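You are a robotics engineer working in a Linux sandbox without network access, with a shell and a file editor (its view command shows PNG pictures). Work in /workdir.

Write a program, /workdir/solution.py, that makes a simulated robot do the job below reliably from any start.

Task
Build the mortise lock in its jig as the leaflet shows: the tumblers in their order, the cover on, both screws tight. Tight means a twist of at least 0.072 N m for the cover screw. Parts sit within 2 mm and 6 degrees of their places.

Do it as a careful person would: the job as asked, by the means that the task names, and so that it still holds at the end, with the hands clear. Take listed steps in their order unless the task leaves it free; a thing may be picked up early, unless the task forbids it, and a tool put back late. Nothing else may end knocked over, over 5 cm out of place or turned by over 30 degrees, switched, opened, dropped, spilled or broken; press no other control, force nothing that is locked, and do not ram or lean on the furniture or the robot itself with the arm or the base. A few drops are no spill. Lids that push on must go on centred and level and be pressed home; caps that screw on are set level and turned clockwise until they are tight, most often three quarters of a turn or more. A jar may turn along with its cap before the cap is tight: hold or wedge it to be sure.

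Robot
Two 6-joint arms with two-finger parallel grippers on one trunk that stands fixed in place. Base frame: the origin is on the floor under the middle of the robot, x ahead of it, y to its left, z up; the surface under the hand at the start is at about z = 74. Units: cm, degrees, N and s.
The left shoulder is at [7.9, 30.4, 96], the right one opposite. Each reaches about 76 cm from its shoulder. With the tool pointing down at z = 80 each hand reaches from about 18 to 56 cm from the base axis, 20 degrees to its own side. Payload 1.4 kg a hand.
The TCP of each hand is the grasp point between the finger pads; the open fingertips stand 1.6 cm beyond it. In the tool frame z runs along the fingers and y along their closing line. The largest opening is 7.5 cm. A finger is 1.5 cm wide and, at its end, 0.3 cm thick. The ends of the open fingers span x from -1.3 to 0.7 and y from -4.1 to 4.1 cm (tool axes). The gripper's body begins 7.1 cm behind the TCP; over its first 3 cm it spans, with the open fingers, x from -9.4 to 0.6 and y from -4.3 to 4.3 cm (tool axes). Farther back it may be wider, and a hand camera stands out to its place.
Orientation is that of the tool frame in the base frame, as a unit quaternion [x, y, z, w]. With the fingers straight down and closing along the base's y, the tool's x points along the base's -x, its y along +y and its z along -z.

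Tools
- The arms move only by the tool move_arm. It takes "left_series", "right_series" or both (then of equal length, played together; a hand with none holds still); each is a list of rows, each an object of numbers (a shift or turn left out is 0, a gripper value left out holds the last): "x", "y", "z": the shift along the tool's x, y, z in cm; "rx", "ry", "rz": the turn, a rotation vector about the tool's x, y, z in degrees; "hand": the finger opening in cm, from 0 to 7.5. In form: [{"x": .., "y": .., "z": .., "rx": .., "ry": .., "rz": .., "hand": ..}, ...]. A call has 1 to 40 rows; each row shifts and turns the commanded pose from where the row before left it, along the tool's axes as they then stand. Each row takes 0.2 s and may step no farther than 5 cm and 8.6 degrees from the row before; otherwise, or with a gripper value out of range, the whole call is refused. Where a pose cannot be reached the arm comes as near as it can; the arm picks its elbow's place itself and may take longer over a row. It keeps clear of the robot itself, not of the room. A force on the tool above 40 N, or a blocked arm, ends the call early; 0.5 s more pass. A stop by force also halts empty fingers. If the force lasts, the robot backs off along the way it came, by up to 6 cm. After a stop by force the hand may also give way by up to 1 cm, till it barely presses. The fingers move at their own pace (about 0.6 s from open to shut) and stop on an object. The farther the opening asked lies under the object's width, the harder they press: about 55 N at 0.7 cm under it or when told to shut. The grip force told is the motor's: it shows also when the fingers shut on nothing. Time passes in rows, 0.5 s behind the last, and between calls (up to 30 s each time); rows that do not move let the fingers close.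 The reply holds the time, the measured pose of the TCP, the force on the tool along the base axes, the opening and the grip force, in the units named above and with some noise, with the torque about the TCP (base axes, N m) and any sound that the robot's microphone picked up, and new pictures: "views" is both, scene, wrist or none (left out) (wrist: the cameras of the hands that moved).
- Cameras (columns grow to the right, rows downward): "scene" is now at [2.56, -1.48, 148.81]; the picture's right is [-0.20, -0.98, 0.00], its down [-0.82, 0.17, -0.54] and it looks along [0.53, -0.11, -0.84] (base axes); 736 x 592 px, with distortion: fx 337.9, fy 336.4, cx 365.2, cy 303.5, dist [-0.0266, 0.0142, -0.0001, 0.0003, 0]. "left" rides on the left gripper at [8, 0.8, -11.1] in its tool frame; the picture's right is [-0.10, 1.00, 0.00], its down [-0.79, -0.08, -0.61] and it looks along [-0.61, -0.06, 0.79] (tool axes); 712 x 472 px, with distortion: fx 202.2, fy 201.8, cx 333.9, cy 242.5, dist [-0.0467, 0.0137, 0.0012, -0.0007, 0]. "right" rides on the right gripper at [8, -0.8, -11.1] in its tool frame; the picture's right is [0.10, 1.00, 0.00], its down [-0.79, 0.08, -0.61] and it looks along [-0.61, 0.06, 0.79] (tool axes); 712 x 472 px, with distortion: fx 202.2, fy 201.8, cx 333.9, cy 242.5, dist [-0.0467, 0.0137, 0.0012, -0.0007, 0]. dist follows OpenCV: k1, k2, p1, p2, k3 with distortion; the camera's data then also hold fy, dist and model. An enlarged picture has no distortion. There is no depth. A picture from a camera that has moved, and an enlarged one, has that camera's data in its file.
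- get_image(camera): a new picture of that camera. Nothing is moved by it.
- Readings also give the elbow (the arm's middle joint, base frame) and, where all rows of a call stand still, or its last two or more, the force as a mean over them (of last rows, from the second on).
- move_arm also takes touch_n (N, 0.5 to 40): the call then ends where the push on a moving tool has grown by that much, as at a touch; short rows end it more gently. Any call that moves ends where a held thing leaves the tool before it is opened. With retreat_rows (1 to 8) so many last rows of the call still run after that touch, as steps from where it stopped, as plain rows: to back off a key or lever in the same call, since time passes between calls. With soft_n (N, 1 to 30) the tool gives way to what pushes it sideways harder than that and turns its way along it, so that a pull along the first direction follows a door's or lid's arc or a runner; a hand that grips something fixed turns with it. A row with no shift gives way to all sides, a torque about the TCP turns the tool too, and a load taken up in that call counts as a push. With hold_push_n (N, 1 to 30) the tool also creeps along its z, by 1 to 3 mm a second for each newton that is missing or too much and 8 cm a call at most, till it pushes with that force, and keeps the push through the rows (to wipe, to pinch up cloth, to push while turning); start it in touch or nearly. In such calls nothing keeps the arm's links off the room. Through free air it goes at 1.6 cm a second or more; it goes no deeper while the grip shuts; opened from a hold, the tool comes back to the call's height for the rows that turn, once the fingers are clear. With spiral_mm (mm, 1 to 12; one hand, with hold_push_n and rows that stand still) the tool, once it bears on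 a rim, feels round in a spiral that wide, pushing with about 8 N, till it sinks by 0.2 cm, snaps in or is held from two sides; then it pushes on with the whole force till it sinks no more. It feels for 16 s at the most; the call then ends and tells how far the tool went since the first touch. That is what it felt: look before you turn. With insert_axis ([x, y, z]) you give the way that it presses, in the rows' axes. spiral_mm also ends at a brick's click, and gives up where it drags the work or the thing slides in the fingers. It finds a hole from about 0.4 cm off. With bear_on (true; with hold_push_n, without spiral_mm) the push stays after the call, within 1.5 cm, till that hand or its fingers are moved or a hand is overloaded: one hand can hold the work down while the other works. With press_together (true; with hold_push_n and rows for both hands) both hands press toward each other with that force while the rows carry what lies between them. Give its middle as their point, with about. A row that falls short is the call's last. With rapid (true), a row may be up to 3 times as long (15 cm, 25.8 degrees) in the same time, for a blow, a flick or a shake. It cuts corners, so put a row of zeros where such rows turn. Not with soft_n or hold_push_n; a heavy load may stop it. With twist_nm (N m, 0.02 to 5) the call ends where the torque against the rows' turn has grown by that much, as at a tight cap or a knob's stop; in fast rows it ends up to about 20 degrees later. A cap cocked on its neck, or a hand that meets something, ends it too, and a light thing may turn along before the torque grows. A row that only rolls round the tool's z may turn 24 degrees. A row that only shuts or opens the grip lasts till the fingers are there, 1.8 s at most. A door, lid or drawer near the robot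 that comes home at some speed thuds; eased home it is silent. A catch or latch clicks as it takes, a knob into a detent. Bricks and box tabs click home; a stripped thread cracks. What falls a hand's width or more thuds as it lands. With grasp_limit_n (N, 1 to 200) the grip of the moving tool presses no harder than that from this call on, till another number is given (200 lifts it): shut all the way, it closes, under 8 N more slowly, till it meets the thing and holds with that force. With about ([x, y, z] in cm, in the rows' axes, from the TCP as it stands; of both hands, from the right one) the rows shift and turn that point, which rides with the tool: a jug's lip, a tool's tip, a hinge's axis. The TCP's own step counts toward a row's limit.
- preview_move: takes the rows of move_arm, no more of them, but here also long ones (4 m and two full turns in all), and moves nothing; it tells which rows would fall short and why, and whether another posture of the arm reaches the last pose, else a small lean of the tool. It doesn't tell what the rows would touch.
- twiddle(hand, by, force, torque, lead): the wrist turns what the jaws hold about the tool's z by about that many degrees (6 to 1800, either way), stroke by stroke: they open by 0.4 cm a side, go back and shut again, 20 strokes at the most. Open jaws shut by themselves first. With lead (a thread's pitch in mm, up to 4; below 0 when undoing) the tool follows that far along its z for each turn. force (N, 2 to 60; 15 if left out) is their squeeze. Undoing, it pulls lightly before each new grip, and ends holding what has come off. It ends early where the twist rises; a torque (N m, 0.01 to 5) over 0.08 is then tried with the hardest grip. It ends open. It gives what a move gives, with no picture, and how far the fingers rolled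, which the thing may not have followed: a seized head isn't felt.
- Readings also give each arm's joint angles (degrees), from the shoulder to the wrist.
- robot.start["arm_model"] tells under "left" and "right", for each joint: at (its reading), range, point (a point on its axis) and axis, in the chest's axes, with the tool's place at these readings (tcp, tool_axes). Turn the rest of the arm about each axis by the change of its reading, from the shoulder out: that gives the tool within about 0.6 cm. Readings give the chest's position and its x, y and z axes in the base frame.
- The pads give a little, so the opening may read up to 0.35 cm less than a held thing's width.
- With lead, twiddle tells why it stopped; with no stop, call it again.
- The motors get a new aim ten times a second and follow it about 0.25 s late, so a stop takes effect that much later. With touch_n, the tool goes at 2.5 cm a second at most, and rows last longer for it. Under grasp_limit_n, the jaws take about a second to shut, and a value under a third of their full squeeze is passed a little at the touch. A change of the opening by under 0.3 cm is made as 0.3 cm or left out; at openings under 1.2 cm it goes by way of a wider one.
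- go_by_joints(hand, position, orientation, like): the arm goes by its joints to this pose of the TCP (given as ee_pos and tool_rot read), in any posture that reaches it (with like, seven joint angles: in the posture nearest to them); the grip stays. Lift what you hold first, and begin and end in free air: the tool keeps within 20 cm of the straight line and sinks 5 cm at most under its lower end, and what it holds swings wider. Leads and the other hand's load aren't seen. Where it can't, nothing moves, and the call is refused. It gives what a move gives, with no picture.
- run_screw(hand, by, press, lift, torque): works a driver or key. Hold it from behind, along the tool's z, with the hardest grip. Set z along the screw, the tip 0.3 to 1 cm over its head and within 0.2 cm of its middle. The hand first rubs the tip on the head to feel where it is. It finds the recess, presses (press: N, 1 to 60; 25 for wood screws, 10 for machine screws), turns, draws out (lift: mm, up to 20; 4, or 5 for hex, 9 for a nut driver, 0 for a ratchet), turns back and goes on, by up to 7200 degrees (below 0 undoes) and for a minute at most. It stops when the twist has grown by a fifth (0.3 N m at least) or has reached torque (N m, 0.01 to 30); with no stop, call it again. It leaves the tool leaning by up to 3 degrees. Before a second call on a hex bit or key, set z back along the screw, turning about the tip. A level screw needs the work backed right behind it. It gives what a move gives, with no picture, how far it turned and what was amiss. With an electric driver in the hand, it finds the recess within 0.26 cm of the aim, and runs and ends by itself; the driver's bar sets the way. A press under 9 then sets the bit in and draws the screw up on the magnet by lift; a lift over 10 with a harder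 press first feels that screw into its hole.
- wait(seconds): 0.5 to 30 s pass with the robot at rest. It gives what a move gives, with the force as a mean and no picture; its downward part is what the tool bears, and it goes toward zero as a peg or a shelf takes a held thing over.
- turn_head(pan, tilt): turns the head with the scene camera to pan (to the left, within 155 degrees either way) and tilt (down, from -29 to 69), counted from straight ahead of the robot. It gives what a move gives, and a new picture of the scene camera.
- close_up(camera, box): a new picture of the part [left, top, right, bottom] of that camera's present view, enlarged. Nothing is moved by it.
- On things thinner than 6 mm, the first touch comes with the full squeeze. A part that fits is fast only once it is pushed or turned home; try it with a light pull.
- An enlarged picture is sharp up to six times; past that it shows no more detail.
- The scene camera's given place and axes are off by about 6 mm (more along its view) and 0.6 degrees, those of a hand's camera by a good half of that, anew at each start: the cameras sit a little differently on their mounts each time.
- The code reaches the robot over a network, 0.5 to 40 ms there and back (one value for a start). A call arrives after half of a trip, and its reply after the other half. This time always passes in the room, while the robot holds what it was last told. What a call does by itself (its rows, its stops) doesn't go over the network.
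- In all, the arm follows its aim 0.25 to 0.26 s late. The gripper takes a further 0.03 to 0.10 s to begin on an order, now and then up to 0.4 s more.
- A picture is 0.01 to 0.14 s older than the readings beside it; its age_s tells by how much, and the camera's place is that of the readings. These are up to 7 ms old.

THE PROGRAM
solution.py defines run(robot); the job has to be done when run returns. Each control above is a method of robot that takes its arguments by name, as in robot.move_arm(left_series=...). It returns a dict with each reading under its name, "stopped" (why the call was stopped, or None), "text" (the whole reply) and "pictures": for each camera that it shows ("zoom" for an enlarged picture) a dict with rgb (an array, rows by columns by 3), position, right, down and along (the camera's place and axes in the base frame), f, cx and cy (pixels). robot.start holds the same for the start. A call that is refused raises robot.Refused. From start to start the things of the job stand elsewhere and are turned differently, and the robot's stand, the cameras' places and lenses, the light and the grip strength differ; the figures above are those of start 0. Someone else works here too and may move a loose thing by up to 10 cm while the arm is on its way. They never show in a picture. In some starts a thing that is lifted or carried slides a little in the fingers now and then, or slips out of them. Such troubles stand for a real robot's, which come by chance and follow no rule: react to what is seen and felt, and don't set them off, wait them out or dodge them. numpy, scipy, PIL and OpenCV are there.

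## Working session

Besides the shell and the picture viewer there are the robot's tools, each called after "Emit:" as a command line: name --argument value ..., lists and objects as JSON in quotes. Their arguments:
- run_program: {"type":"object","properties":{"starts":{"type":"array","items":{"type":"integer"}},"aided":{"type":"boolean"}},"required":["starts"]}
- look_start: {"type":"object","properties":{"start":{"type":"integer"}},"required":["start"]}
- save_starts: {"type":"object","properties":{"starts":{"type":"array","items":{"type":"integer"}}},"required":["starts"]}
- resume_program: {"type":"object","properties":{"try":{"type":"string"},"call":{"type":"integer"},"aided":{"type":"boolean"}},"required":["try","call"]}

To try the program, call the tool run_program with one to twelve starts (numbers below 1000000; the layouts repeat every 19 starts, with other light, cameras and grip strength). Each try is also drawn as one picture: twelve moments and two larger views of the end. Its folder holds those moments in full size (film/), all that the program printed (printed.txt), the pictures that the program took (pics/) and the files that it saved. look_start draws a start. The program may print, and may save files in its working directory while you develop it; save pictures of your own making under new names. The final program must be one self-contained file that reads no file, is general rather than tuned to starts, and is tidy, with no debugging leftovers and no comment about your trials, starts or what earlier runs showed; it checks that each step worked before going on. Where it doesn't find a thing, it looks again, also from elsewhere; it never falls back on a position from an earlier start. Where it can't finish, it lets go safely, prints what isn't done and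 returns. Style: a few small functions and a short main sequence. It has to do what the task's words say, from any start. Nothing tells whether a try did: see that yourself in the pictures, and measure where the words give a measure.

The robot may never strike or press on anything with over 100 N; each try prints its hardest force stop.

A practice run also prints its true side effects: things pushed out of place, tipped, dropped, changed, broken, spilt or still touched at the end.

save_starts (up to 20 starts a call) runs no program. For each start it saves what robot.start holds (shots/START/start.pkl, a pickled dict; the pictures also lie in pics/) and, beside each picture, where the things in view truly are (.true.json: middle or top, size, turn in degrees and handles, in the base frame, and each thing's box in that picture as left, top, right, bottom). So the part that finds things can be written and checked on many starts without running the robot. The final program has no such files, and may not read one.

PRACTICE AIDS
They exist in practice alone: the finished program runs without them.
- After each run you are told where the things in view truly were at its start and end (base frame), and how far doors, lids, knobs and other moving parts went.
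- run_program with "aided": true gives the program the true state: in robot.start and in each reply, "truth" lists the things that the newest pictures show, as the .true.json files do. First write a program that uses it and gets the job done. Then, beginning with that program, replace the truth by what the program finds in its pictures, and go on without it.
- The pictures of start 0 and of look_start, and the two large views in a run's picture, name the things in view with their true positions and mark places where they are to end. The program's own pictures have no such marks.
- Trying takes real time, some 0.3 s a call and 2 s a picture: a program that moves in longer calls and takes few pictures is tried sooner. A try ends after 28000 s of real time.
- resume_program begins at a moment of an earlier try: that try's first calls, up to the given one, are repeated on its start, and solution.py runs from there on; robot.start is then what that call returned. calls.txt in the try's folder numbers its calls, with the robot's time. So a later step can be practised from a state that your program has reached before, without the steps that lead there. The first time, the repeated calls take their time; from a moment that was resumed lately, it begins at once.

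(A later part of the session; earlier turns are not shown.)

```bash
cd /workdir/dev; cat v_geom.py v_case.py v_parts.py
```

```text
from functools import cached_property
from itertools import product

import cv2
import numpy as np
from numpy.linalg import inv
from scipy.optimize import least_squares
from scipy.spatial import ConvexHull
from scipy.spatial.transform import Rotation


# ---------------------------------------------------------------- poses (4 x 4 matrices, cm and degrees)

def shift(x=0.0, y=0.0, z=0.0):
    T = np.eye(4)
    T[:3, 3] = x, y, z
    return T


def turn(x=0.0, y=0.0, z=0.0):
    T = np.eye(4)
    T[:3, :3] = cv2.Rodrigues(np.radians([x, y, z]).astype(float))[0]
    return T


def apply(T, points):
    return np.asarray(points, float) @ T[:3, :3].T + T[:3, 3]


def carry(T, balls):
    """Balls (x, y, z, radius) under each of a stack of poses."""
    points = balls[..., :3] @ T[..., :3, :3].swapaxes(-1, -2) + T[..., None, :3, 3]
    return np.concatenate([points, np.broadcast_to(balls[..., 3:4], (*points.shape[:-1], 1))], -1)


def rotvec(T):
    return Rotation.from_matrix(T[..., :3, :3]).as_rotvec(degrees=True)


def standing_on(base):
    """A turn that makes this direction point down."""
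    return turn(y=np.degrees(np.arccos(-base[2].clip(-1, 1)))) @ turn(z=-np.degrees(np.arctan2(base[1], base[0])))


def as_pose(six):
    return shift(*six[:3]) @ turn(*six[3:])


def as_six(T):
    return np.concatenate([T[..., :3, 3], rotvec(T)], -1)


def yaw_of(T):
    return np.degrees(np.arctan2(T[1, 0] - T[0, 1], T[0, 0] + T[1, 1]))


def wrap(angle):
    return (angle + 180) % 360 - 180


def norm(v):
    return float(np.linalg.norm(v))


# ---------------------------------------------------------------- shapes made of convex pieces

def box(x0, x1, y0, y1, z0, z1):
    return np.array([(x, y, z) for x in (x0, x1) for y in (y0, y1) for z in (z0, z1)], float)


def lathe(x, y, *rings, sides=24):
    """Upright round body through rings given as (radius, z)."""
    a = np.arange(sides) * 2 * np.pi / sides
    return np.vstack([np.c_[x + r * np.cos(a), y + r * np.sin(a), np.full(sides, z)] for r, z in rings])


def disc(x, y, r, z0, z1, sides=24):
    return lathe(x, y, (r, z0), (r, z1), sides=sides)


def rod(*rings, sides=16):
    """Round body along x through rings given as (radius, x)."""
    return lathe(0, 0, *rings, sides=sides)[:, [2, 0, 1]]


def plate(outline, z0, z1):
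    return np.array([(x, y, z) for x, y in outline for z in (z0, z1)], float)


def hull(points):
    """Face planes of a convex piece, and its edges with the normals to either side."""
    h = ConvexHull(points)
    ends, normals = [], []
    for i, (corners, others) in enumerate(zip(h.simplices, h.neighbors)):
        for k, j in enumerate(others):
            if i < j and h.equations[i, :3] @ h.equations[j, :3] < 0.9999:
                ends.append(np.delete(corners, k))
                normals.append((h.equations[i, :3], h.equations[j, :3]))
    return np.unique(h.equations.round(6), axis=0), np.array(ends), np.array(normals)


def ray_span(planes, points, eye):
    """The stretch of each sight line, from the point (0) to the eye (1), that lies inside a convex piece."""
    height = points @ planes[:, :3].T + planes[:, 3]
    slope = planes[:, :3] @ eye + planes[:, 3] - height
    t = -height / np.where(np.abs(slope) < 1e-9, 1e-9, slope)
    return np.where(slope < 0, t, 0).max(1).clip(0), np.where(slope >= 0, t, 1).min(1).clip(None, 1)


class Shape:
    """A rigid thing. Each piece is a cloud of corner points, or a tuple of such a cloud and the holes in it.

    colours names each piece's colour; the last name also goes for the remaining pieces.
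    """

    def __init__(self, *pieces, colours='grey'):
        self.colours = (colours.split() + colours.split()[-1:] * len(pieces))[:len(pieces)]
        self.pieces, self.clouds = [], []
        corners, ends, normals, hollow = [], [], [], []
        for piece in pieces:
            clouds = piece if isinstance(piece, tuple) else (piece,)
            self.clouds.append(clouds)
            self.pieces.append([])
            for k, cloud in enumerate(clouds):
                planes, e, n = hull(cloud)
                self.pieces[-1].append(planes)
                ends.append(e + sum(map(len, corners)))
                normals.append(n)
                hollow += [k > 0] * len(e)
                corners.append(cloud)
        self.corners, self.ends, self.normals = np.vstack(corners), np.vstack(ends), np.vstack(normals)
        self.hollow = np.array(hollow)
        self.crease = (self.normals[:, 0] * self.normals[:, 1]).sum(1) < 0.85
        self.points = np.insert(self.corners, 3, 0, 1)  # the corners as balls without size
        self.middle = (self.corners.min(0) + self.corners.max(0)) / 2
        self.radius = np.linalg.norm(self.corners - self.middle, axis=1).max()

    @cached_property
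    def bases(self):
        """The directions that may point down when the shape has come to rest: its -z, then those after a tumble."""
        solids, faces = [clouds[0] for clouds in self.clouds], hull(self.corners)[0]
        centre = np.average([cloud.mean(0) for cloud in solids], 0, [ConvexHull(cloud).volume for cloud in solids])
        heights = -(faces[:, :3] @ centre + faces[:, 3])
        stable = ((centre + heights[:, None] * faces[:, :3]) @ faces[:, :3].T + faces[:, 3]).max(1) < 0.002
        bases = [(0, 0, -1)]
        for k in np.argsort(heights):
            if stable[k] and heights[k] < 2.6 * heights.min() and (np.array(bases) @ faces[k, :3]).max() < 0.8:
                bases.append(faces[k, :3])
        return np.array(bases, float)

    def hides(self, points, eye, slack=0.03):
        """Which points (in the shape's frame) the shape hides from the eye; the eye's own housing does not count."""
        hidden = np.zeros(len(points), bool)
        sight = eye - points
        reach = np.linalg.norm(sight, axis=1)
        sight /= reach[:, None]
        for (body, *holes), (cloud, *_) in zip(self.pieces, self.clouds):
            middle = cloud.mean(0)
            near = np.linalg.norm(np.cross(middle - points, sight), axis=1) < np.linalg.norm(cloud - middle, axis=1).max()
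            i = np.flatnonzero(near & ~hidden)
            if len(i):
                a, b = ray_span(body, points[i], eye)
                inside = (b - a).clip(0) * (b < 1)
                for hole in holes:
                    c, d = ray_span(hole, points[i], eye)
                    inside -= (np.minimum(b, d) - np.maximum(a, c)).clip(0)
                hidden[i] = (inside * reach[i] > 0.001) & (b * reach[i] > slack)
        return hidden

    def gaps(self, points, reach):
        """At least how far points (in the shape's frame) are from the shape, up to reach; negative inside it."""
        gap = np.full(len(points), float(reach))
        near = np.flatnonzero(np.linalg.norm(points - self.middle, axis=1) < self.radius + reach)
        for (planes, *_), (cloud, *_) in zip(self.pieces, self.clouds):
            i = near[((points[near] > cloud.min(0) - reach) & (points[near] < cloud.max(0) + reach)).all(1)]
            gap[i] = np.minimum(gap[i], (points[i] @ planes[:, :3].T + planes[:, 3]).max(1))
        return gap

    def samples(self, eye, spacing):
        """Places on the edges that face the eye: corner numbers and the fraction between them."""
        a, b = self.corners[self.ends[:, 0]], self.corners[self.ends[:, 1]]
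        facing = np.einsum('ekj,ej->ek', self.normals, eye - a) > 0
        shown = np.where(self.hollow, self.crease, (facing[:, 0] != facing[:, 1]) | self.crease & facing[:, 0])
        total = np.r_[0, np.cumsum(np.linalg.norm(b - a, axis=1) * shown)]
        along = np.arange(spacing / 2, total[-1], spacing)
        e = np.searchsorted(total, along) - 1
        return self.ends[e], ((along - total[e]) / (total[e + 1] - total[e]))[:, None]

    def edges(self, eye, spacing):
        """Visible edge points and their directions."""
        ends, t = self.samples(eye, spacing)
        a, b = self.corners[ends[:, 0]], self.corners[ends[:, 1]]
        points = a + t * (b - a)
        seen = ~self.hides(points, eye)
        return points[seen], ((b - a) / np.linalg.norm(b - a, axis=1)[:, None])[seen]


def clearance(items, balls, reach=3.0):
    """For each set of balls (x, y, z, radius), its least gap to the placed shapes, up to reach."""
    flat = balls.reshape(-1, 4)
    gap = np.full(len(flat), reach)
    for (shape, T), chosen in product(items, (flat[:, 3] < 0.5, flat[:, 3] >= 0.5)):
        radii = flat[chosen, 3]
        gap[chosen] = np.minimum(gap[chosen], shape.gaps(apply(inv(T), flat[chosen, :3]), reach + radii.max(initial=0)) - radii)
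    return gap.reshape(balls.shape[:-1]).min(-1)


# ---------------------------------------------------------------- pictures and edge fitting

# log(red / green) and log(blue / green) of the colours on the bench
HUES = dict(mat=(-0.49, -0.25), blue=(-0.4, 0.47), grey=(0, 0), green=(-1.0, -0.62), red=(0.9, -0.1), gold=(0.15, -0.6))


class View:
    """An undistorted picture with its camera's pose."""

    def __init__(self, picture, pose=None):
        self.rgb = np.ascontiguousarray(picture['rgb'])
        self.f, self.centre = picture['f'], np.array([picture['cx'], picture['cy']])
        self.size = np.array(self.rgb.shape[1::-1])
        self.pose = camera_pose(picture) if pose is None else pose

    @cached_property
    def smooth(self):
        return cv2.GaussianBlur(np.sqrt(self.rgb.astype(np.float32) + 12) * 16, (0, 0), 0.9)

    @cached_property
    def colours(self):
        """A mask for each colour's name. Glare passes for gold too, and grey takes in all from black to white."""
        rgb = cv2.GaussianBlur(self.rgb, (0, 0), 0.8)
        log, light = np.log(rgb + np.float32(8)), rgb.max(2)
        u, v = log[..., 0] - log[..., 1], log[..., 2] - log[..., 1]
        nearest = np.argmin([(u - a) ** 2 + (v - b) ** 2 for a, b in HUES.values()], 0)
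        masks = {name: nearest == k for k, name in enumerate(HUES)}
        grey = masks['grey'] | (light < 28) & (nearest < 2)
        return dict(masks, grey=grey, black=grey & (light < 85), dark=grey & (light < 150), steel=grey & (light > 70),
                    white=grey & (light > 130), gold=masks['gold'] | grey & (light > 200) & (v < -0.12), ground=nearest < 2)

    def pixels(self, points):
        v = apply(inv(self.pose), points)
        return v[..., :2] / np.maximum(v[..., 2:], 0.1) * self.f + self.centre

    def sight(self, pixels):
        flat = (np.asarray(pixels, float) - self.centre) / self.f
        return np.concatenate([flat, np.ones_like(flat[..., :1])], -1) @ self.pose[:3, :3].T

    def on_level(self, pixels, z):
        ray = self.sight(pixels)
        return self.pose[:3, 3] + ray * (z - self.pose[2, 3]) / ray[..., 2:]

    def holds(self, pixels, margin=3):
        return ((pixels > margin) & (pixels < self.size - 1 - margin)).all(-1)

    def scale(self, point):
        """Pixels per cm at a point."""
        return self.f / max(apply(inv(self.pose), point)[2], 1.0)

    def steps(self, pixels, normals, reach):
        """Strength of the colour step at each whole offset along the normals."""
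        offsets = np.arange(-reach - 1, reach + 2)
        line = pixels[:, None] + offsets[None, :, None] * normals[:, None]
        across = normals[:, None, ::-1] * [1, -1]
        profile = sum(cv2.remap(self.smooth, (line + k * across).astype(np.float32), None, cv2.INTER_LINEAR,
                                borderMode=cv2.BORDER_REPLICATE) for k in (-2, 0, 2)) / 3
        return np.linalg.norm(profile[:, 2:] - profile[:, :-2], axis=2) / 2


def camera_pose(picture):
    T = shift(*picture['position'])
    T[:3, :3] = Rotation.from_matrix(np.c_[picture['right'], picture['down'], picture['along']]).as_matrix()
    return T


def image_normals(view, points, directions):
    pixels = view.pixels(points)
    tangent = view.pixels(points + 0.01 * directions) - pixels
    return pixels, tangent[:, ::-1] * [1, -1] / (np.linalg.norm(tangent, axis=1)[:, None] + 1e-9)


def edge_candidates(view, pixels, normals, reach, keep=5):
    """Offsets and strengths of the clearest picture edges across each model edge point."""
    step = view.steps(pixels, normals, reach)
    left, mid, right = step[:, :-2], step[:, 1:-1], step[:, 2:]
    offset = np.arange(1 - reach, reach) + (0.5 * (right - left) / np.maximum(2 * mid - left - right, 1e-6)).clip(-1, 1)
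    strength = ((mid >= left) & (mid > right)) * mid ** 2 / (mid ** 2 + 25) * mid ** 0.25 / 2
    best = np.argsort(-strength, axis=1)[:, :keep]
    return np.take_along_axis(offset, best, 1), np.take_along_axis(strength, best, 1)


def visible_edges(view, items, blockers=(), spacing=5):
    """Edge points and directions (base frame) of placed shapes that the view shows past the blockers."""
    eye, points, directions = view.pose[:3, 3], [], []
    for shape, T in items:
        P, D = shape.edges(apply(inv(T), eye), spacing / view.scale(apply(T, shape.middle)))
        P, D = apply(T, P), D @ T[:3, :3].T
        seen = view.holds(view.pixels(P))
        for other, U in [*items, *blockers]:
            if other is not shape or U is not T:
                seen[seen] = ~other.hides(apply(inv(U), P[seen]), apply(inv(U), eye))
        points.append(P[seen])
        directions.append(D[seen])
    return np.vstack(points), np.vstack(directions)


def moved(M, items):
    return [(shape, M @ T) for shape, T in items]


def edge_field(view, shrink):
    """Direction of the picture's edges, as doubled angles weighted by a saturating strength."""
    small = cv2.resize(view.smooth, None, fx=1 / shrink, fy=1 / shrink, interpolation=cv2.INTER_AREA)
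    gx, gy = cv2.Sobel(small, -1, 1, 0) / 8, cv2.Sobel(small, -1, 0, 1) / 8
    xx, yy, xy = (gx * gx).sum(2), (gy * gy).sum(2), (gx * gy).sum(2)
    return cv2.GaussianBlur(np.dstack([xx - yy, 2 * xy]) / (xx + yy + 30)[..., None], (0, 0), 0.8)


def slide_match(field, shrink, pixels, normals, reach):
    """The best shift (pixels) of edge points over an edge field, and how well they then agree."""
    spots = np.round((pixels + 0.5) / shrink - 0.5).astype(int)
    low, r = spots.min(0), int(reach / shrink) + 1
    width, height = spots.max(0) - low + 1
    stamp = np.zeros((height, width, 2), np.float32)
    np.add.at(stamp, (spots[:, 1] - low[1], spots[:, 0] - low[0]),
              np.c_[normals[:, 0] ** 2 - normals[:, 1] ** 2, 2 * normals[:, 0] * normals[:, 1]])
    area = cv2.warpAffine(field, np.array([[1.0, 0, r - low[0]], [0, 1, r - low[1]]]), (width + 2 * r, height + 2 * r),
                          flags=cv2.INTER_NEAREST)
    _, best, _, at = cv2.minMaxLoc(cv2.matchTemplate(area, stamp, cv2.TM_CCORR))
    return (np.array(at) - r) * shrink, best / len(pixels)


def search(view, items, reach, blockers=(), rolls=(0,), zooms=(1,)):
    """A rigid shift (base frame) that lays placed shapes onto the picture, within reach cm across the view."""
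    P, D = visible_edges(view, items, blockers, 4)
    if len(P) < 12:
        return np.eye(4)
    middle, eye = P.mean(0), view.pose[:3, 3]
    scale, sight = view.scale(middle), (middle - eye) / norm(middle - eye)
    shrink = int(np.clip(round(scale / 22), 2, 4))
    field, best = edge_field(view, shrink), (-1, None)
    for roll in rolls:
        for zoom in zooms:
            M = shift(*(eye + (middle - eye) / zoom)) @ turn(*(sight * roll)) @ shift(*-middle)
            offset, score = slide_match(field, shrink, *image_normals(view, apply(M, P), D @ M[:3, :3].T), reach * scale)
            best = max(best, (score, shift(*view.pose[:3, :2] @ offset / scale / zoom) @ M), key=lambda b: b[0])
    return best[1]


def fit(views, items, frame, slack, spread=4.0, blockers=(), expected=None):
    """Move placed shapes as one until their edges lie on the pictures' edges, starting about spread pixels off.

    slack is how far (three shifts, three turns, along the axes of frame) they may be from where they are
    expected. Returns the move (base frame) and how well their edges are found (0 to 1).
    """
    M, stiffness = np.eye(4), np.diag(1 / np.square(slack))
    expected = frame if expected is None else expected
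    for wide, narrow in (spread, spread / 2), (spread / 2, 1.2), (1.5, 1.0):
        F, J, offset, strength = M @ frame, [], [], []
        for view in views:
            P, D = visible_edges(view, moved(M, items), blockers)
            if len(P):
                pixels, normals = image_normals(view, P, D)
                G = np.stack([((view.pixels(P + axis * 1e-3) - pixels) * normals).sum(1) * 1e3 for axis in F[:3, :3].T], 1)
                J.append(np.c_[G, np.radians(np.cross(apply(inv(F), P), G))])
                o, s = edge_candidates(view, pixels, normals, int(2.5 * wide + 3))
                offset.append(o)
                strength.append(s)
        if sum(map(len, J)) < 12:
            return M, 0.0
        J, offset, strength, x = np.vstack(J), np.vstack(offset), np.vstack(strength), np.zeros(6)
        pull = stiffness @ as_six(inv(expected) @ F)
        for sigma in np.geomspace(wide, narrow, 14):
            like = strength * np.exp(-0.5 * ((offset - (J @ x)[:, None]) / sigma) ** 2)
            total = like.sum(1)
            w = total / (total + 0.35) / (1 + sigma) ** 2
            A = J.T @ (J * w[:, None]) + stiffness
            x = np.linalg.solve(A, J.T @ (w * (like * offset).sum(1) / (total + 1e-9)) - pull)
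        M = F @ as_pose(x) @ inv(frame)
    return M, float(np.mean(total / (total + 0.1)))


def locate(views, items, frame, slack, blockers, reach, turns=(np.eye(4),), spread=5, **scope):
    """Like fit, but tried also from the best matches within reach cm, for each of some turns about the frame's origin."""
    turns = [shift(*frame[:3, 3]) @ rotation @ shift(*-frame[:3, 3]) for rotation in turns]
    starts = [search(views[0], moved(M, items), reach, blockers, **scope) @ M for M in turns]
    if norm((starts[0] @ frame - frame)[:3, 3]) * views[0].scale(frame[:3, 3]) > spread:
        starts.insert(0, np.eye(4))
    if len(views) > 1:
        sight = (frame - views[0].pose)[:3, 3]
        starts += [shift(*sight * depth / norm(sight)) @ starts[-1] for depth in (-reach, reach)]
    fits = [fit(views, moved(M, items), M @ frame, slack, spread, blockers, frame) for M in starts]
    k = np.argmax([quality + 0.02 * (k == 0) for k, (_, quality) in enumerate(fits)])
    return fits[k][0] @ starts[k], fits[k][1]


# ---------------------------------------------------------------- the lock
# The lock's frame lies in the middle of the case's floor: x to the back wall, y to the latch end, z up.

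def rounded(x0, x1, y0, y1, r):
    middles = (x1 - r, y1 - r), (x0 + r, y1 - r), (x0 + r, y0 + r), (x1 - r, y0 + r)
    return [(x + r * np.cos(a), y + r * np.sin(a))
            for k, (x, y) in enumerate(middles) for a in np.linspace(k, k + 1, 4) * np.pi / 2]


def pocket(x, y, a, b, wall):
    return box(x - a - wall, x + a + wall, y - b - wall, y + b + wall, 0, 0.4), box(x - a, x + a, y - b, y + b, 0, 0.4)


def pin(x, y, r, height):
    return lathe(x, y, (r, 0), (r, height - 0.7 * r), (0.62 * r, height), sides=16)


SCREW_HOLES = (-3.8, 7.9), (3.8, -7.9)
CASE = Shape(
    box(-5.2, 4.9, -8.8, 8.8, -0.25, 0), box(4.65, 4.9, -8.8, 8.8, 0, 1.6),
    box(-4.9, 4.9, 8.55, 8.8, 0, 1.6), box(-4.9, 4.9, -8.8, -8.55, 0, 1.6),
    *[box(-4.9, -4.65, a, b, 0, 1.6) for a, b in ((-8.8, -6.35), (-2.85, 4.55), (7.05, 8.8))],
    *[box(-5.2, -4.9, a, b, -0.25, 1.83) for a, b in ((-11.8, -6.35), (-2.85, 4.55), (7.05, 11.8))],
    pocket(-2.7, 2.2, 1.45, 0.95, 0.2), pocket(-1.2, -7.4, 1.05, 0.55, 0.17),
    (disc(1, 1.6, 1.2, 0, 0.25), disc(1, 1.6, 0.86, 0, 0.25)),
    *[box(0.2, 1.15, y - 0.3, y + 0.3, 0, 0.7) for y in (5.1, 6.5)],
    *[box(2.2, 4.2, y - 0.15, y + 0.15, 0, 0.35) for y in (5.0, 6.6)],
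    *[(disc(x, y, 0.55, 0, 1.62), disc(x, y, 0.23, 0.5, 1.62)) for x, y in SCREW_HOLES],
    pin(3.7, 7.8, 0.3, 2.25), pin(2.2, -4.6, 0.3, 2.25), pin(3.4, -1.2, 0.3, 1.6), pin(-2.4, -1, 0.3, 1.6),
    *[pin(x, y, 0.145, 0.75) for x, y in ((-2.95, -2.2), (-1.85, -2.2), (2.85, 0.8), (3.95, 0.8))])
JIG = Shape(
    plate(rounded(-6.2, 6.2, -13.2, 13.2, 0.5), -1.05, -0.27),
    *[disc(x, y, 0.38, -0.27, -0.07, 8) for x in (-2.5, 5) for y in (-11.8, 11.8)], box(4.97, 5.77, -9.67, 9.67, -0.27, 0.5),
    *[box(-4, 5.77, s * 8.88, s * 9.67, -0.27, 0.5) for s in (-1, 1)],
    *[box(-6.02, -5.27, s * 8, s * 11.6, -0.27, 0.53) for s in (-1, 1)], colours='grey ' * 5 + 'blue')

TABLE, BOARD, FLOOR = 74.0, 74.5, 75.05  # heights of the mat, the blue boards and the case's floor


def sticker(x0, x1, y0, y1, z):
    return box(x0, x1, y0, y1, z, z + 0.002)


def tumbler(neck, colour):
    outline = [(x, s * y) for x, y in ((-4.4, 0.6), (-4, 1.1), (-2, 1.1), (0, 0.8), (0.4, 0.69), (0.69, 0.4), (0.8, 0))
               for s in (-1, 1)]
    z = 0.278, 0.28
    return Shape((plate(outline, *z), disc(0, 0, 0.335, *z, 16), box(-3.73, -2.98, -0.365, 0.365, *z),
                  box(-2.98, -2.5, neck - 0.15, neck + 0.15, *z), box(-2.5, -1.8, -0.6, 0.6, *z)), colours=colour)


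SWITCH = Shape(box(-1, 1, -0.5, 0.5, 0, 1.3), box(-0.8, -0.4, -0.2, 0.2, 1.3, 1.43), colours='green red')
MOTOR = Shape(plate(rounded(-0.2, 1.4, -0.9, 0.9, 0.15), 0, 1.3), plate(rounded(-1.4, -0.2, -0.89, 0.89, 0.22), 0, 1.16),
              disc(0.8, 0, 0.3, 1.3, 1.42, 12), sticker(-1.15, -0.45, -0.6, 0.6, 1.16), colours='steel black gold white')
LATCH = Shape(np.array([(x, y, z) for y in (-1.2, 1.2) for x, z in ((0, 0), (0, 1.45), (-2.18, 1.45), (-3.3, 0.2), (-3.3, 0))]),
              box(0, 4.41, -0.345, 0.345, 0, 0.64), box(4.41, 4.8, -1, 1, 0, 1.35), colours='gold grey')
SPRING = Shape(rod((0.6, -1.4), (0.6, 1.4)) + [0, 0, 0.6], colours='dark')
FOLLOWER = Shape(disc(0, 0, 1.135, 0.6, 1.85), disc(0, 0, 0.8, 0, 0.6),
                 (lathe(0, 0, (0.8, 1.85), (0.8, 2.11), (0.715, 2.2)), box(-0.5, 0.5, -0.5, 0.5, 2.19, 2.2)),
                 plate([(-0.48, 1), (0.48, 1), (0.215, 3.58), (-0.215, 3.58)], 1.13, 1.65), colours='gold')
CAM = Shape((disc(0, 0, 0.8, 0, 1.43), disc(0, 0, 0.335, 0, 1.43, 12)), box(-0.33, 0.33, -1.8, -0.7, 0, 0.61), colours='red')
ROCKER = Shape((disc(0, 0, 0.745, 0, 1.43), disc(0, 0, 0.335, 0, 1.43, 12)),
               plate([(-0.33, 0.65), (0.33, 0.65), (0.3, 2.71), (0, 3), (-0.3, 2.71)], 0, 0.5), colours='dark')
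DEADBOLT = Shape(box(-3.4, 0, -1.7, 1.7, 0, 1.47), box(1.61, 2.11, -0.25, 0.25, 0.27, 1.45),
                 (box(0, 6.4, -1.5, 1.5, 0.268, 0.27), box(4.86, 5.88, -0.33, 0.33, 0.268, 0.27)))
COVER = Shape((plate(rounded(-4.88, 4.9, -8.8, 8.8, 0.33), 0.198, 0.2),
               *[disc(x, y, r, 0.198, 0.2, 12) for (x, y), r in zip([*SCREW_HOLES, (3.7, 7.8), (2.2, -4.6)], (0.3, 0.3, 0.34, 0.34))]),
              (disc(1, 1.6, 1.34, 0.2, 1.39), disc(1, 1.6, 0.835, 0.2, 1.39)), sticker(-3.42, -1.01, -6.02, -1, 0.2),
              colours='grey grey white')
# A screw that lies on the bench looks thinner than it is, for its flanks mirror the ground.
SCREW, SCREW_GLINT = (Shape(lathe(0, 0, (shank - 0.06, 0), (shank, 0.1), (shank, 1.4), sides=12), disc(0, 0, head, 1.4, 1.76, 12))
                      for shank, head in ((0.235, 0.44), (0.2, 0.37)))
RECESS = 0, 0, 1.76  # the mouth of a screw's recess
RACK_BLOCK = Shape(box(-3.5, 3.5, -13.7, 5.3, -7, 0), colours='gold')
LOCK = Shape(*JIG.clouds[:1], *CASE.clouds, *JIG.clouds[1:], colours=' '.join(JIG.colours[:1] + CASE.colours + JIG.colours[1:]))
STAND, TABLETOP = Shape(box(-20, 17, -45, 45, 79, 86.5)), Shape(box(0, 120, -120, 120, -70, 0))
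OUT_OF_REACH = Shape(box(73, 120, -120, 120, 0, 0.1))

# The driver's frame lies in its top, the rack's in the mouth of the driver's hole.
TIP = shift(z=-22.25)
BIT = Shape(disc(0, 0, 0.335, -19.85, -13.4, 12), lathe(0, 0, (0.295, -19.85), (0.295, -21.55), (0.07, -22.25), sides=12))
DRIVER = Shape(np.vstack([plate(rounded(-2.1, 2.1, -2.1, 2.1, 0.6), -10.3, -0.45), plate(rounded(-1.7, 1.7, -1.7, 1.7, 0.25), -10.75, 0)]),
               lathe(0, 0, (1.43, -10.75), (1.43, -12.6), (0.65, -13.4)), *BIT.clouds,
               box(-3.05, 2.05, -0.38, 0.38, -12.18, -11.34), *[box(-1.3, 1.3, y, y + 0.002, -9.38, -2.97) for y in (-2.102, 2.1)],
               colours='red black grey grey red black')
RACK = Shape((box(-3.5, 3.5, -13.7, 5.3, -7, 0), disc(0, 0, 0.52, -6, 0, 12)),
             lathe(0, -8.2, (1, 2.3), (1.6, 10), (1.16, 12.5), sides=12), colours='gold')
LEAFLET_FOOT = Shape(apply(turn(y=31), box(0, 0.3, -21, 21, 0, 5)) + [0, 0, 0.2])
LEAFLET = Shape(apply(turn(y=31), box(0, 0.3, -21, 21, 0, 30)) + [0, 0, 0.2], box(0, 19, -21, 21, 0, 0.3))

# The gripper, in the tool frame. A finger is given by cuts (z, x0, x1, y0, y1); its y counts from its pad.
FINGER_CUTS = np.array([(-5, -9.4, 0.45, 0.3, 2.4), (-3, -6, 0.44, 0.11, 1.54), (-1.14, -3.3, 0.44, 0.05, 0.76), (1.6, -0.72, 0.4, 0.01, 0.28)])
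FINGERS = [Shape(*[np.vstack([box(*cut[1:], cut[0], cut[0])[::2] for cut in FINGER_CUTS[k:k + 2]]) * [1, s, 1] for k in range(3)])
           for s in (1, -1)]
PALM = Shape(box(-9.6, 0.5, -4.5, 4.5, -8.2, -5), disc(-4.4, 0, 3.2, -27, -8.2, 8))
CAMERA = Shape(np.vstack([box(7, 9.8, -2, 2, -13.1, -10.3), box(-2, -1, -1, 1, -13, -11)]))
PINCH = shift(-0.15, 0, 1.3)

# For keeping clear of things the gripper is a set of balls (x, y, z, radius, share of the opening).
BALLS = np.array([
    *[(x, s * y, z, 0.13, s / 2) for z, count in [*product((1.47, -1.14, -2, -3, -4, -5), [5]), *product(np.arange(1.3, -1, -0.17), [2])]
      for x0, x1, y0, y1 in [[np.interp(z, FINGER_CUTS[:, 0], column) for column in FINGER_CUTS.T[1:]]]
      for x, y, s in product(np.linspace(x0 + 0.15, x1 - 0.12, count), (y0 + 0.13, y1 - 0.13), (1, -1))],
    *[(x, y, -6.6, 1.9, 0) for x, y in product((-8.3, -5.8, -3.3, -0.8), (-3.3, 0, 3.3))],
    *[(-4.4, 0, z, 3.6, 0) for z in (-10, -14, -18, -22, -25)], (4, 0, -12, 1.2, 0), (8.4, -0.8, -11.7, 1.7, 0), (8.4, 0.8, -11.7, 1.7, 0)])
```

```bash
cd /workdir/dev; cat v_chain.py v_arm.py
```

```text
# ---------------------------------------------------------------- kinematics

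DOWN = turn(y=180)


def tool_pose(point, yaw, tilt):
    """The tool with a level closing line, its camera behind it as it heads along yaw, its tip tilted forward."""
    return shift(*point) @ turn(z=yaw) @ turn(y=-tilt) @ DOWN


class Chain:
    """An arm's six joints. Every method takes stacks of joint angles or poses as well."""

    def __init__(self, model, chest):
        limits, points, axes = (np.delete(np.array(model[key], float), 2, 0) for key in ('range', 'point', 'axis'))
        self.sense = np.where([1, 0, 0, 0, 1, 1], np.sign(axes[0, 2]), 1)
        self.at = self.angles(model['at'])
        self.low, self.high = np.r_[-110, limits[1:, 0] + [5, 28, 5, 5, 5]], np.r_[110, limits[1:, 1] - 5]
        self.points, self.axes = points + chest, axes * (self.sense / np.linalg.norm(axes, axis=1))[:, None]
        self.tool = shift(*(np.array(model['tcp']) + chest))
        self.tool[:3, :3] = Rotation.from_matrix(np.array(model['tool_axes']).T).as_matrix()
        self.twists = np.zeros((6, 4, 4))
        self.twists[:, :3, :3] = np.cross(np.eye(3), self.axes[:, None])
        self.twists[:, :3, 3] = np.cross(self.points, self.axes)

    def angles(self, reading):
        """Joint readings, counted the same way round on both arms."""
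        middle = np.array([0, 0, 0, 0, 90, 0])
        return middle + self.sense * (np.delete(reading, 2) - middle)

    def links(self, q):
        a = np.radians(q - self.at)[..., None, None]
        M = np.eye(4) + np.sin(a) * self.twists + (1 - np.cos(a)) * (self.twists @ self.twists)
        for i in range(1, 6):
            M[..., i, :, :] = M[..., i - 1, :, :] @ M[..., i, :, :]
        return M

    def pose(self, q):
        return self.links(q)[..., 5, :, :] @ self.tool

    def joints(self, q):
        """The tool's pose, and each joint's axis and a point on it."""
        M = self.links(q)
        axes, points = ((M[..., :3, :3] @ v[..., None])[..., 0] for v in (self.axes, self.points))
        return M[..., 5, :, :] @ self.tool, axes, points + M[..., :3, 3]

    def torques(self, q):
        """Roughly what the arm's own weight puts on each joint, in N m."""
        T, axes, p = self.joints(q)
        hand = (T @ [-3.5, 0, -11, 1])[..., None, :3]
        middles = np.concatenate([p[..., :1, :], (p[..., 1:4, :] + p[..., 2:5, :]) / 2, p[..., 5:, :], hand], -2)
        masses = np.triu(np.tile([0, 1.4, 1.0, 0.45, 0.4, 0.75], (6, 1)))
        levers = masses @ middles - masses.sum(1)[:, None] * p
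        return (axes * np.cross(levers, [0, 0, -0.0981])).sum(-1)

    def solve(self, T, q=None, spare=0):
        """Joint angles (near q, if given) that give the pose, using up spare degrees of their margins; else NaN."""
        if q is None:
            away = (T @ [-4.4, 0, -16.6, 1])[..., :2] - self.points[0, :2]
            heading = np.degrees(np.arctan2(away[..., 1], away[..., 0]))
            roll = wrap(heading - np.degrees(np.arctan2(-T[..., 0, 1], T[..., 1, 1])))
            q = np.stack(np.broadcast_arrays(heading, 35.0, 95.0, 40.0, 90.0, roll), -1)
        weight = np.array([1, 1, 1, 0.35, 0.35, 0.35])
        for _ in range(24):
            U, axes, points = self.joints(q)
            miss = np.concatenate([(T - U)[..., :3, 3], rotvec(T @ inv(U))], -1) * weight
            if np.abs(miss).max() < 0.001:
                break
            J = np.concatenate([np.radians(np.cross(axes, U[..., None, :3, 3] - points)), axes], -1) * weight
            step = np.linalg.solve(J @ J.swapaxes(-1, -2) + 1e-4 * np.eye(6), J @ miss[..., None])[..., 0]
            q = np.clip(q + step / np.maximum(1, np.abs(step).max(-1, keepdims=True) / 25), self.low - spare, self.high + spare)
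        return np.where(np.abs(miss).max(-1, keepdims=True) < 0.01, q, np.nan)


# ---------------------------------------------------------------- the arms

PLAY = np.array([0.25, 0.9, 0.2, 0.15, 0.2, 0.15])  # how far friction makes each joint trail its command
TAKE_UP = np.array([1, 10, 3, 1, 1, 1])  # how much of that builds up for each degree that it turns
GIVE = np.array([0.5, 0.75, 0.75, 4.6, 4.6, 4.6])  # how many degrees each joint yields to 1 N m
RUN_UP = np.array([0.7, -2, -1, 1.3, 1.3, 1.3])
TUCKED = np.array([0, 0, 95, 80, 90, 0])
BERTH = 4.5  # the gap that the arms keep between them, to begin with
# What an arm's readings miss: joint offsets, give per N m, the gripper's seat, the shoulder's place.
USUAL_ERRORS = np.r_[np.zeros(6), 0, 0.08, 0.03, 0.45, 0.2, 0, np.zeros(9)]
ERROR_SPREAD = np.r_[np.full(6, 2.0), 0.01, 0.04, 0.05, 0.3, 0.3, 0.01, np.full(3, 0.1), np.full(3, 0.3), 2, 2, 0.2]


class Arm:
    """One arm with its camera. Poses are true ones, as far as the arm's errors are known."""

    def __init__(self, robot, side):
        self.robot, self.side, self.lens = robot, side, robot.start['pictures'][side]
        self.chain = Chain(robot.start['arm_model'][side], np.array(robot.start['chest position']))
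        self.read(robot.start)
        self.command, self.errors, self.fixes = self.q, USUAL_ERRORS, []
        self.eye = self.mount = inv(self.chain.pose(self.q)) @ camera_pose(self.lens)
        self.parked = TUCKED + np.eye(6)[0] * np.sign(self.chain.points[0, 1]) * 80
        _, shoulder, elbow, wrist, motor, _ = self.chain.points
        lines = np.linspace(shoulder, elbow, 6)[1:], np.linspace(elbow, wrist, 6), np.array([motor, motor - 3 * self.chain.axes[4]])
        self.limbs = [np.insert(line, 3, radius, 1) for line, radius in zip(lines, (4.5, 4.5, 3.7))]
        self.shells = [Shape(np.vstack([box(-r, r, -r, r, -r, r) * 0.88 + p for *p, r in limb[[0, -1]]])) for limb in self.limbs]
        self.load = []  # the shape in the fingers, with its pose in the tool frame
        self.unborne = 0  # how much of its weight the joints have yet to take up
        self.other, self.berth = None, BERTH

    def read(self, reply):
        T = shift(*reply[self.side + '_ee_pos'])
        T[:3, :3] = Rotation.from_quat(reply[self.side + '_tool_rot']).as_matrix()
        self.take_pose(T, self.chain.angles(reply[self.side + '_joint angles']))
        self.width = reply[self.side + '_gripper_width']

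    def take_pose(self, T, coarse):
        """Note the joint angles for a reading of the tool's pose, which is finer than theirs."""
        fine = self.chain.solve(T, coarse, 8)
        self.q = fine if np.isfinite(fine).all() else coarse

    def drive(self, rows, **options):
        """Play rows. Both arms take in the readings, for an arm at rest creeps too."""
        self.reply = self.robot.move_arm(**{self.side + '_series': rows}, **options)
        self.read(self.reply)
        self.other.read(self.reply)

    @property
    def tip(self):
        """The point that is steered with care: the pinch of the fingers, or the bit of a held driver."""
        return next((held @ TIP for shape, held in self.load if shape is DRIVER), PINCH)

    def bend(self, q, errors):
        return errors[:6] + errors[6:12] * self.chain.torques(q)

    def links(self, q=None, errors=None):
        q, errors = self.q if q is None else q, self.errors if errors is None else errors
        return shift(*errors[18:]) @ self.chain.links(q + self.bend(q, errors))

    def tool_at(self, links, errors=None):
        return links[..., 5, :, :] @ self.chain.tool @ as_pose((self.errors if errors is None else errors)[12:18])

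    def tool(self, q=None, errors=None):
        return self.tool_at(self.links(q, errors), errors)

    def joints_for(self, T, near=None, spare=0):
        q = self.chain.solve(shift(*-self.errors[18:]) @ T @ inv(as_pose(self.errors[12:18])), near, spare)
        return q - self.bend(q - self.bend(q, self.errors), self.errors)

    def learn(self, seen):
        """Take in that the tool is now seen at this pose, and explain all such sightings by the arm's errors."""
        self.fixes.append((self.q, inv(seen)))
        q, undo = map(np.array, zip(*self.fixes))

        def misfit(x):
            miss = as_six(undo @ self.tool(q, USUAL_ERRORS + x * ERROR_SPREAD)) / np.repeat([0.08, 0.2], 3)
            return np.r_[(miss / (1 + miss ** 2 / 9) ** 0.25).ravel(), x]
        self.errors = USUAL_ERRORS + least_squares(misfit, (self.errors - USUAL_ERRORS) / ERROR_SPREAD, ftol=1e-4).x * ERROR_SPREAD

    def nudge(self, seen):
        """Take in where the fingertips are seen, for the moves near here."""
        self.errors = self.errors + np.r_[np.zeros(18), ((seen - self.tool()) @ PINCH)[:3, 3]]

    def hand(self, T=None):
        """The gripper's shapes, placed."""
        T = self.tool() if T is None else T
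        return [(FINGERS[0], T @ shift(y=self.width / 2)), (FINGERS[1], T @ shift(y=-self.width / 2)), (PALM, T)]

    def body(self, q=None):
        """All of the arm's shapes and its load, placed."""
        links = self.links(q)
        T = self.tool_at(links)
        return [*self.hand(T), (CAMERA, T), *zip(self.shells, links[1:]), *[(shape, T @ held) for shape, held in self.load]]

    def balls(self, q, width=None, loaded=True):
        """The gripper, the limbs and the load as balls, for each of a stack of joint angles."""
        links = self.links(q)
        T, limbs = self.tool_at(links), [carry(links[..., k, :, :], limb) for k, limb in enumerate(self.limbs, 1)]
        load = [carry(T @ held, shape.points) for shape, held in self.load * loaded]
        return np.concatenate([carry(T, gripper_balls(self.width if width is None else width)), *limbs, *load], -2)

    def follow(self, path, hand=None, touching=False, **options):
        """Lead the joints through path, a row for each entry, commanding them ahead by their play."""
        lead, last, rows = np.clip(self.command - self.q, -PLAY, PLAY), self.q, []
        for q in path:
            lead, last = np.clip(lead + TAKE_UP * (q - last), -PLAY, PLAY), q
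            rows += self.rows(self.command, q + lead)
            self.command = q + lead
        if hand is not None:
            rows[0]['hand'] = float(hand)
        for i in range(0, len(rows), 40):
            self.drive(rows[i:i + 40], **options)
            crowded = 'meet the other arm' in self.reply['text']
            if crowded or self.reply['stopped']:
                say('  BLOCKED',self.reply['text'][:700]) # DEBUG
                self.command, self.berth = self.q, self.berth + 1.5 * crowded
                raise Blocked('the %s arm was stopped: %s' % (self.side, self.reply['stopped'] or 'the other one is near'))
        if not touching:
            self.command = self.q + lead

    def rows(self, a, b):
        step = as_six(inv(self.chain.pose(a)) @ self.chain.pose(b))
        if norm(step[:3]) > 4.8 or norm(step[3:]) > 8.3 or np.abs(b - a).max() > 10:
            return self.rows(a, (a + b) / 2) + self.rows((a + b) / 2, b)
        return [dict(zip(('x', 'y', 'z', 'rx', 'ry', 'rz'), map(float, step)))]

    def glide(self, *stops, pace=3.5, **options):
        """Go through joint angles in turn, easing out of the start and into the end; pace is in cm a row."""
        stops = np.array([self.q, *stops])
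        fine = np.vstack([np.linspace(a, b, 12, endpoint=False) for a, b in zip(stops, stops[1:])] + [stops[-1]])
        T = self.chain.pose(fine)
        steps = as_six(inv(T[:-1]) @ T[1:])
        way = np.r_[0, np.cumsum(np.maximum(np.linalg.norm(steps[:, :3], axis=1), np.linalg.norm(steps[:, 3:], axis=1) / 1.8))]
        t = np.linspace(0, 1, int(1.25 * way[-1] / pace) + 3)[1:]
        t = way[-1] * (t + t * t * (3 - 2 * t)) / 2
        self.follow(np.stack([np.interp(t, way, joint) for joint in fine.T], 1), **options)

    def reach(self, T):
        q = self.joints_for(T, self.q, 4.5)
        if not np.isfinite(q).all():
            raise Setback('the %s arm cannot reach there' % self.side)
        return q

    def move(self, T, pace=1.0, **options):
        """A short, nearly straight move of the tool."""
        self.glide(self.reach(T), pace=pace, **options)

    def lift(self, height, **options):
        """Straight up or, where the joints don't allow that, up by the shoulder alone."""
        q = self.joints_for(shift(z=height) @ self.tool(), self.q, 4.5)
        self.glide(q if np.isfinite(q).all() else self.q + np.eye(6)[1] * height / self.levers()[1, 2], pace=1.0, **options)

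    def levers(self):
        """How the tip moves for a degree of each joint."""
        T, axes, points = self.chain.joints(self.q)
        return np.radians(np.cross(axes, (T @ self.tip)[:3, 3] - points))

    def settle(self, T, sideways, upright, above=0.0, tries=6):
        """Come to rest with the tip this near to a pose, or above it on the arc along which the shoulder lowers it there.

        The joints stick, so each try begins with a run-up that leaves their friction the same. Tells whether it got there.
        """
        for gain in [1] + [0.55] * (tries - 1) + [0]:
            miss, arc = ((T - self.tool()) @ self.tip)[:3, 3], self.levers()[1]
            aside = miss[:2] - (above > 0) * arc[:2] * miss[2] / arc[2]
            if not gain or norm(aside) < sideways and abs(miss[2] + above) < upright and norm(rotvec(inv(T) @ self.tool())) < 1.2:
                return norm(aside) < 2 * sideways
            goal = self.q + gain * (self.reach(shift(*arc * above / arc[2]) @ T) - self.q)
            self.follow(goal + np.outer([1, 1, 0.7, 0.45, 0.25, 0.1, 0], RUN_UP))

    def press(self, *stages, sink=0.0):
        """Sink by the shoulder alone, then aim at each pose in turn while pushing with the force that goes with it."""
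        levers = self.levers()
        stops = [self.q - np.eye(6)[1] * sink / levers[1, 2]]
        stops += [self.reach(T) + GIVE * np.degrees(levers @ force) / 100 for T, force in stages]
        ramps = [np.linspace(a, b, 5)[1:] for a, b in zip(stops, stops[1:])]
        self.follow(np.vstack([np.linspace(self.q, stops[0], int(abs(sink) / 0.65) + 2)[1:], stops[0], *ramps]), touching=True)

    def bear(self, weight):
        """Have the joints carry that much more weight at the tip from now on."""
        self.press((self.tool(), (0, 0, weight)))
        self.command = self.q

    def grip(self, width, force=200):
        self.drive([{'hand': float(width)}], grasp_limit_n=force)

    def look(self, point, radius):
        """An enlarged picture of what lies within radius of a point."""
        frame = frame_around(self.lens, apply(inv(self.tool() @ self.eye), point), radius)
        picture = self.robot.close_up(camera=self.side, box=frame)['pictures']['zoom']
        self.take_pose(camera_pose(picture) @ inv(self.mount), self.q)
        return View(picture, self.tool() @ self.eye)


class Setback(Exception):
    """A step did not come off."""


class Blocked(Setback):
    """An arm was stopped on its way, and has gone slack."""


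def gripper_balls(width):
    return BALLS[:, :4] + np.multiply.outer(width, np.outer(BALLS[:, 4], [0, 1, 0, 0]))


def frame_around(lens, point, radius):
    """The part of a camera's picture that shows the surroundings of a point given in its own frame."""
    flat, size = point[:2] / max(point[2], 1), np.array(lens['rgb'].shape[1::-1])
    flat = flat * np.polyval([lens['dist'][1], lens['dist'][0], 1], min(flat @ flat, 3))
    half = size / 2 / np.clip(size[1] / 2 * point[2] / radius / lens['f'], 1.1, 6)
    middle = np.clip(flat * lens['f'] + [lens['cx'], lens['cy']], half, size - half)
    return [int(v) for v in np.r_[middle - half, middle + half]]
```

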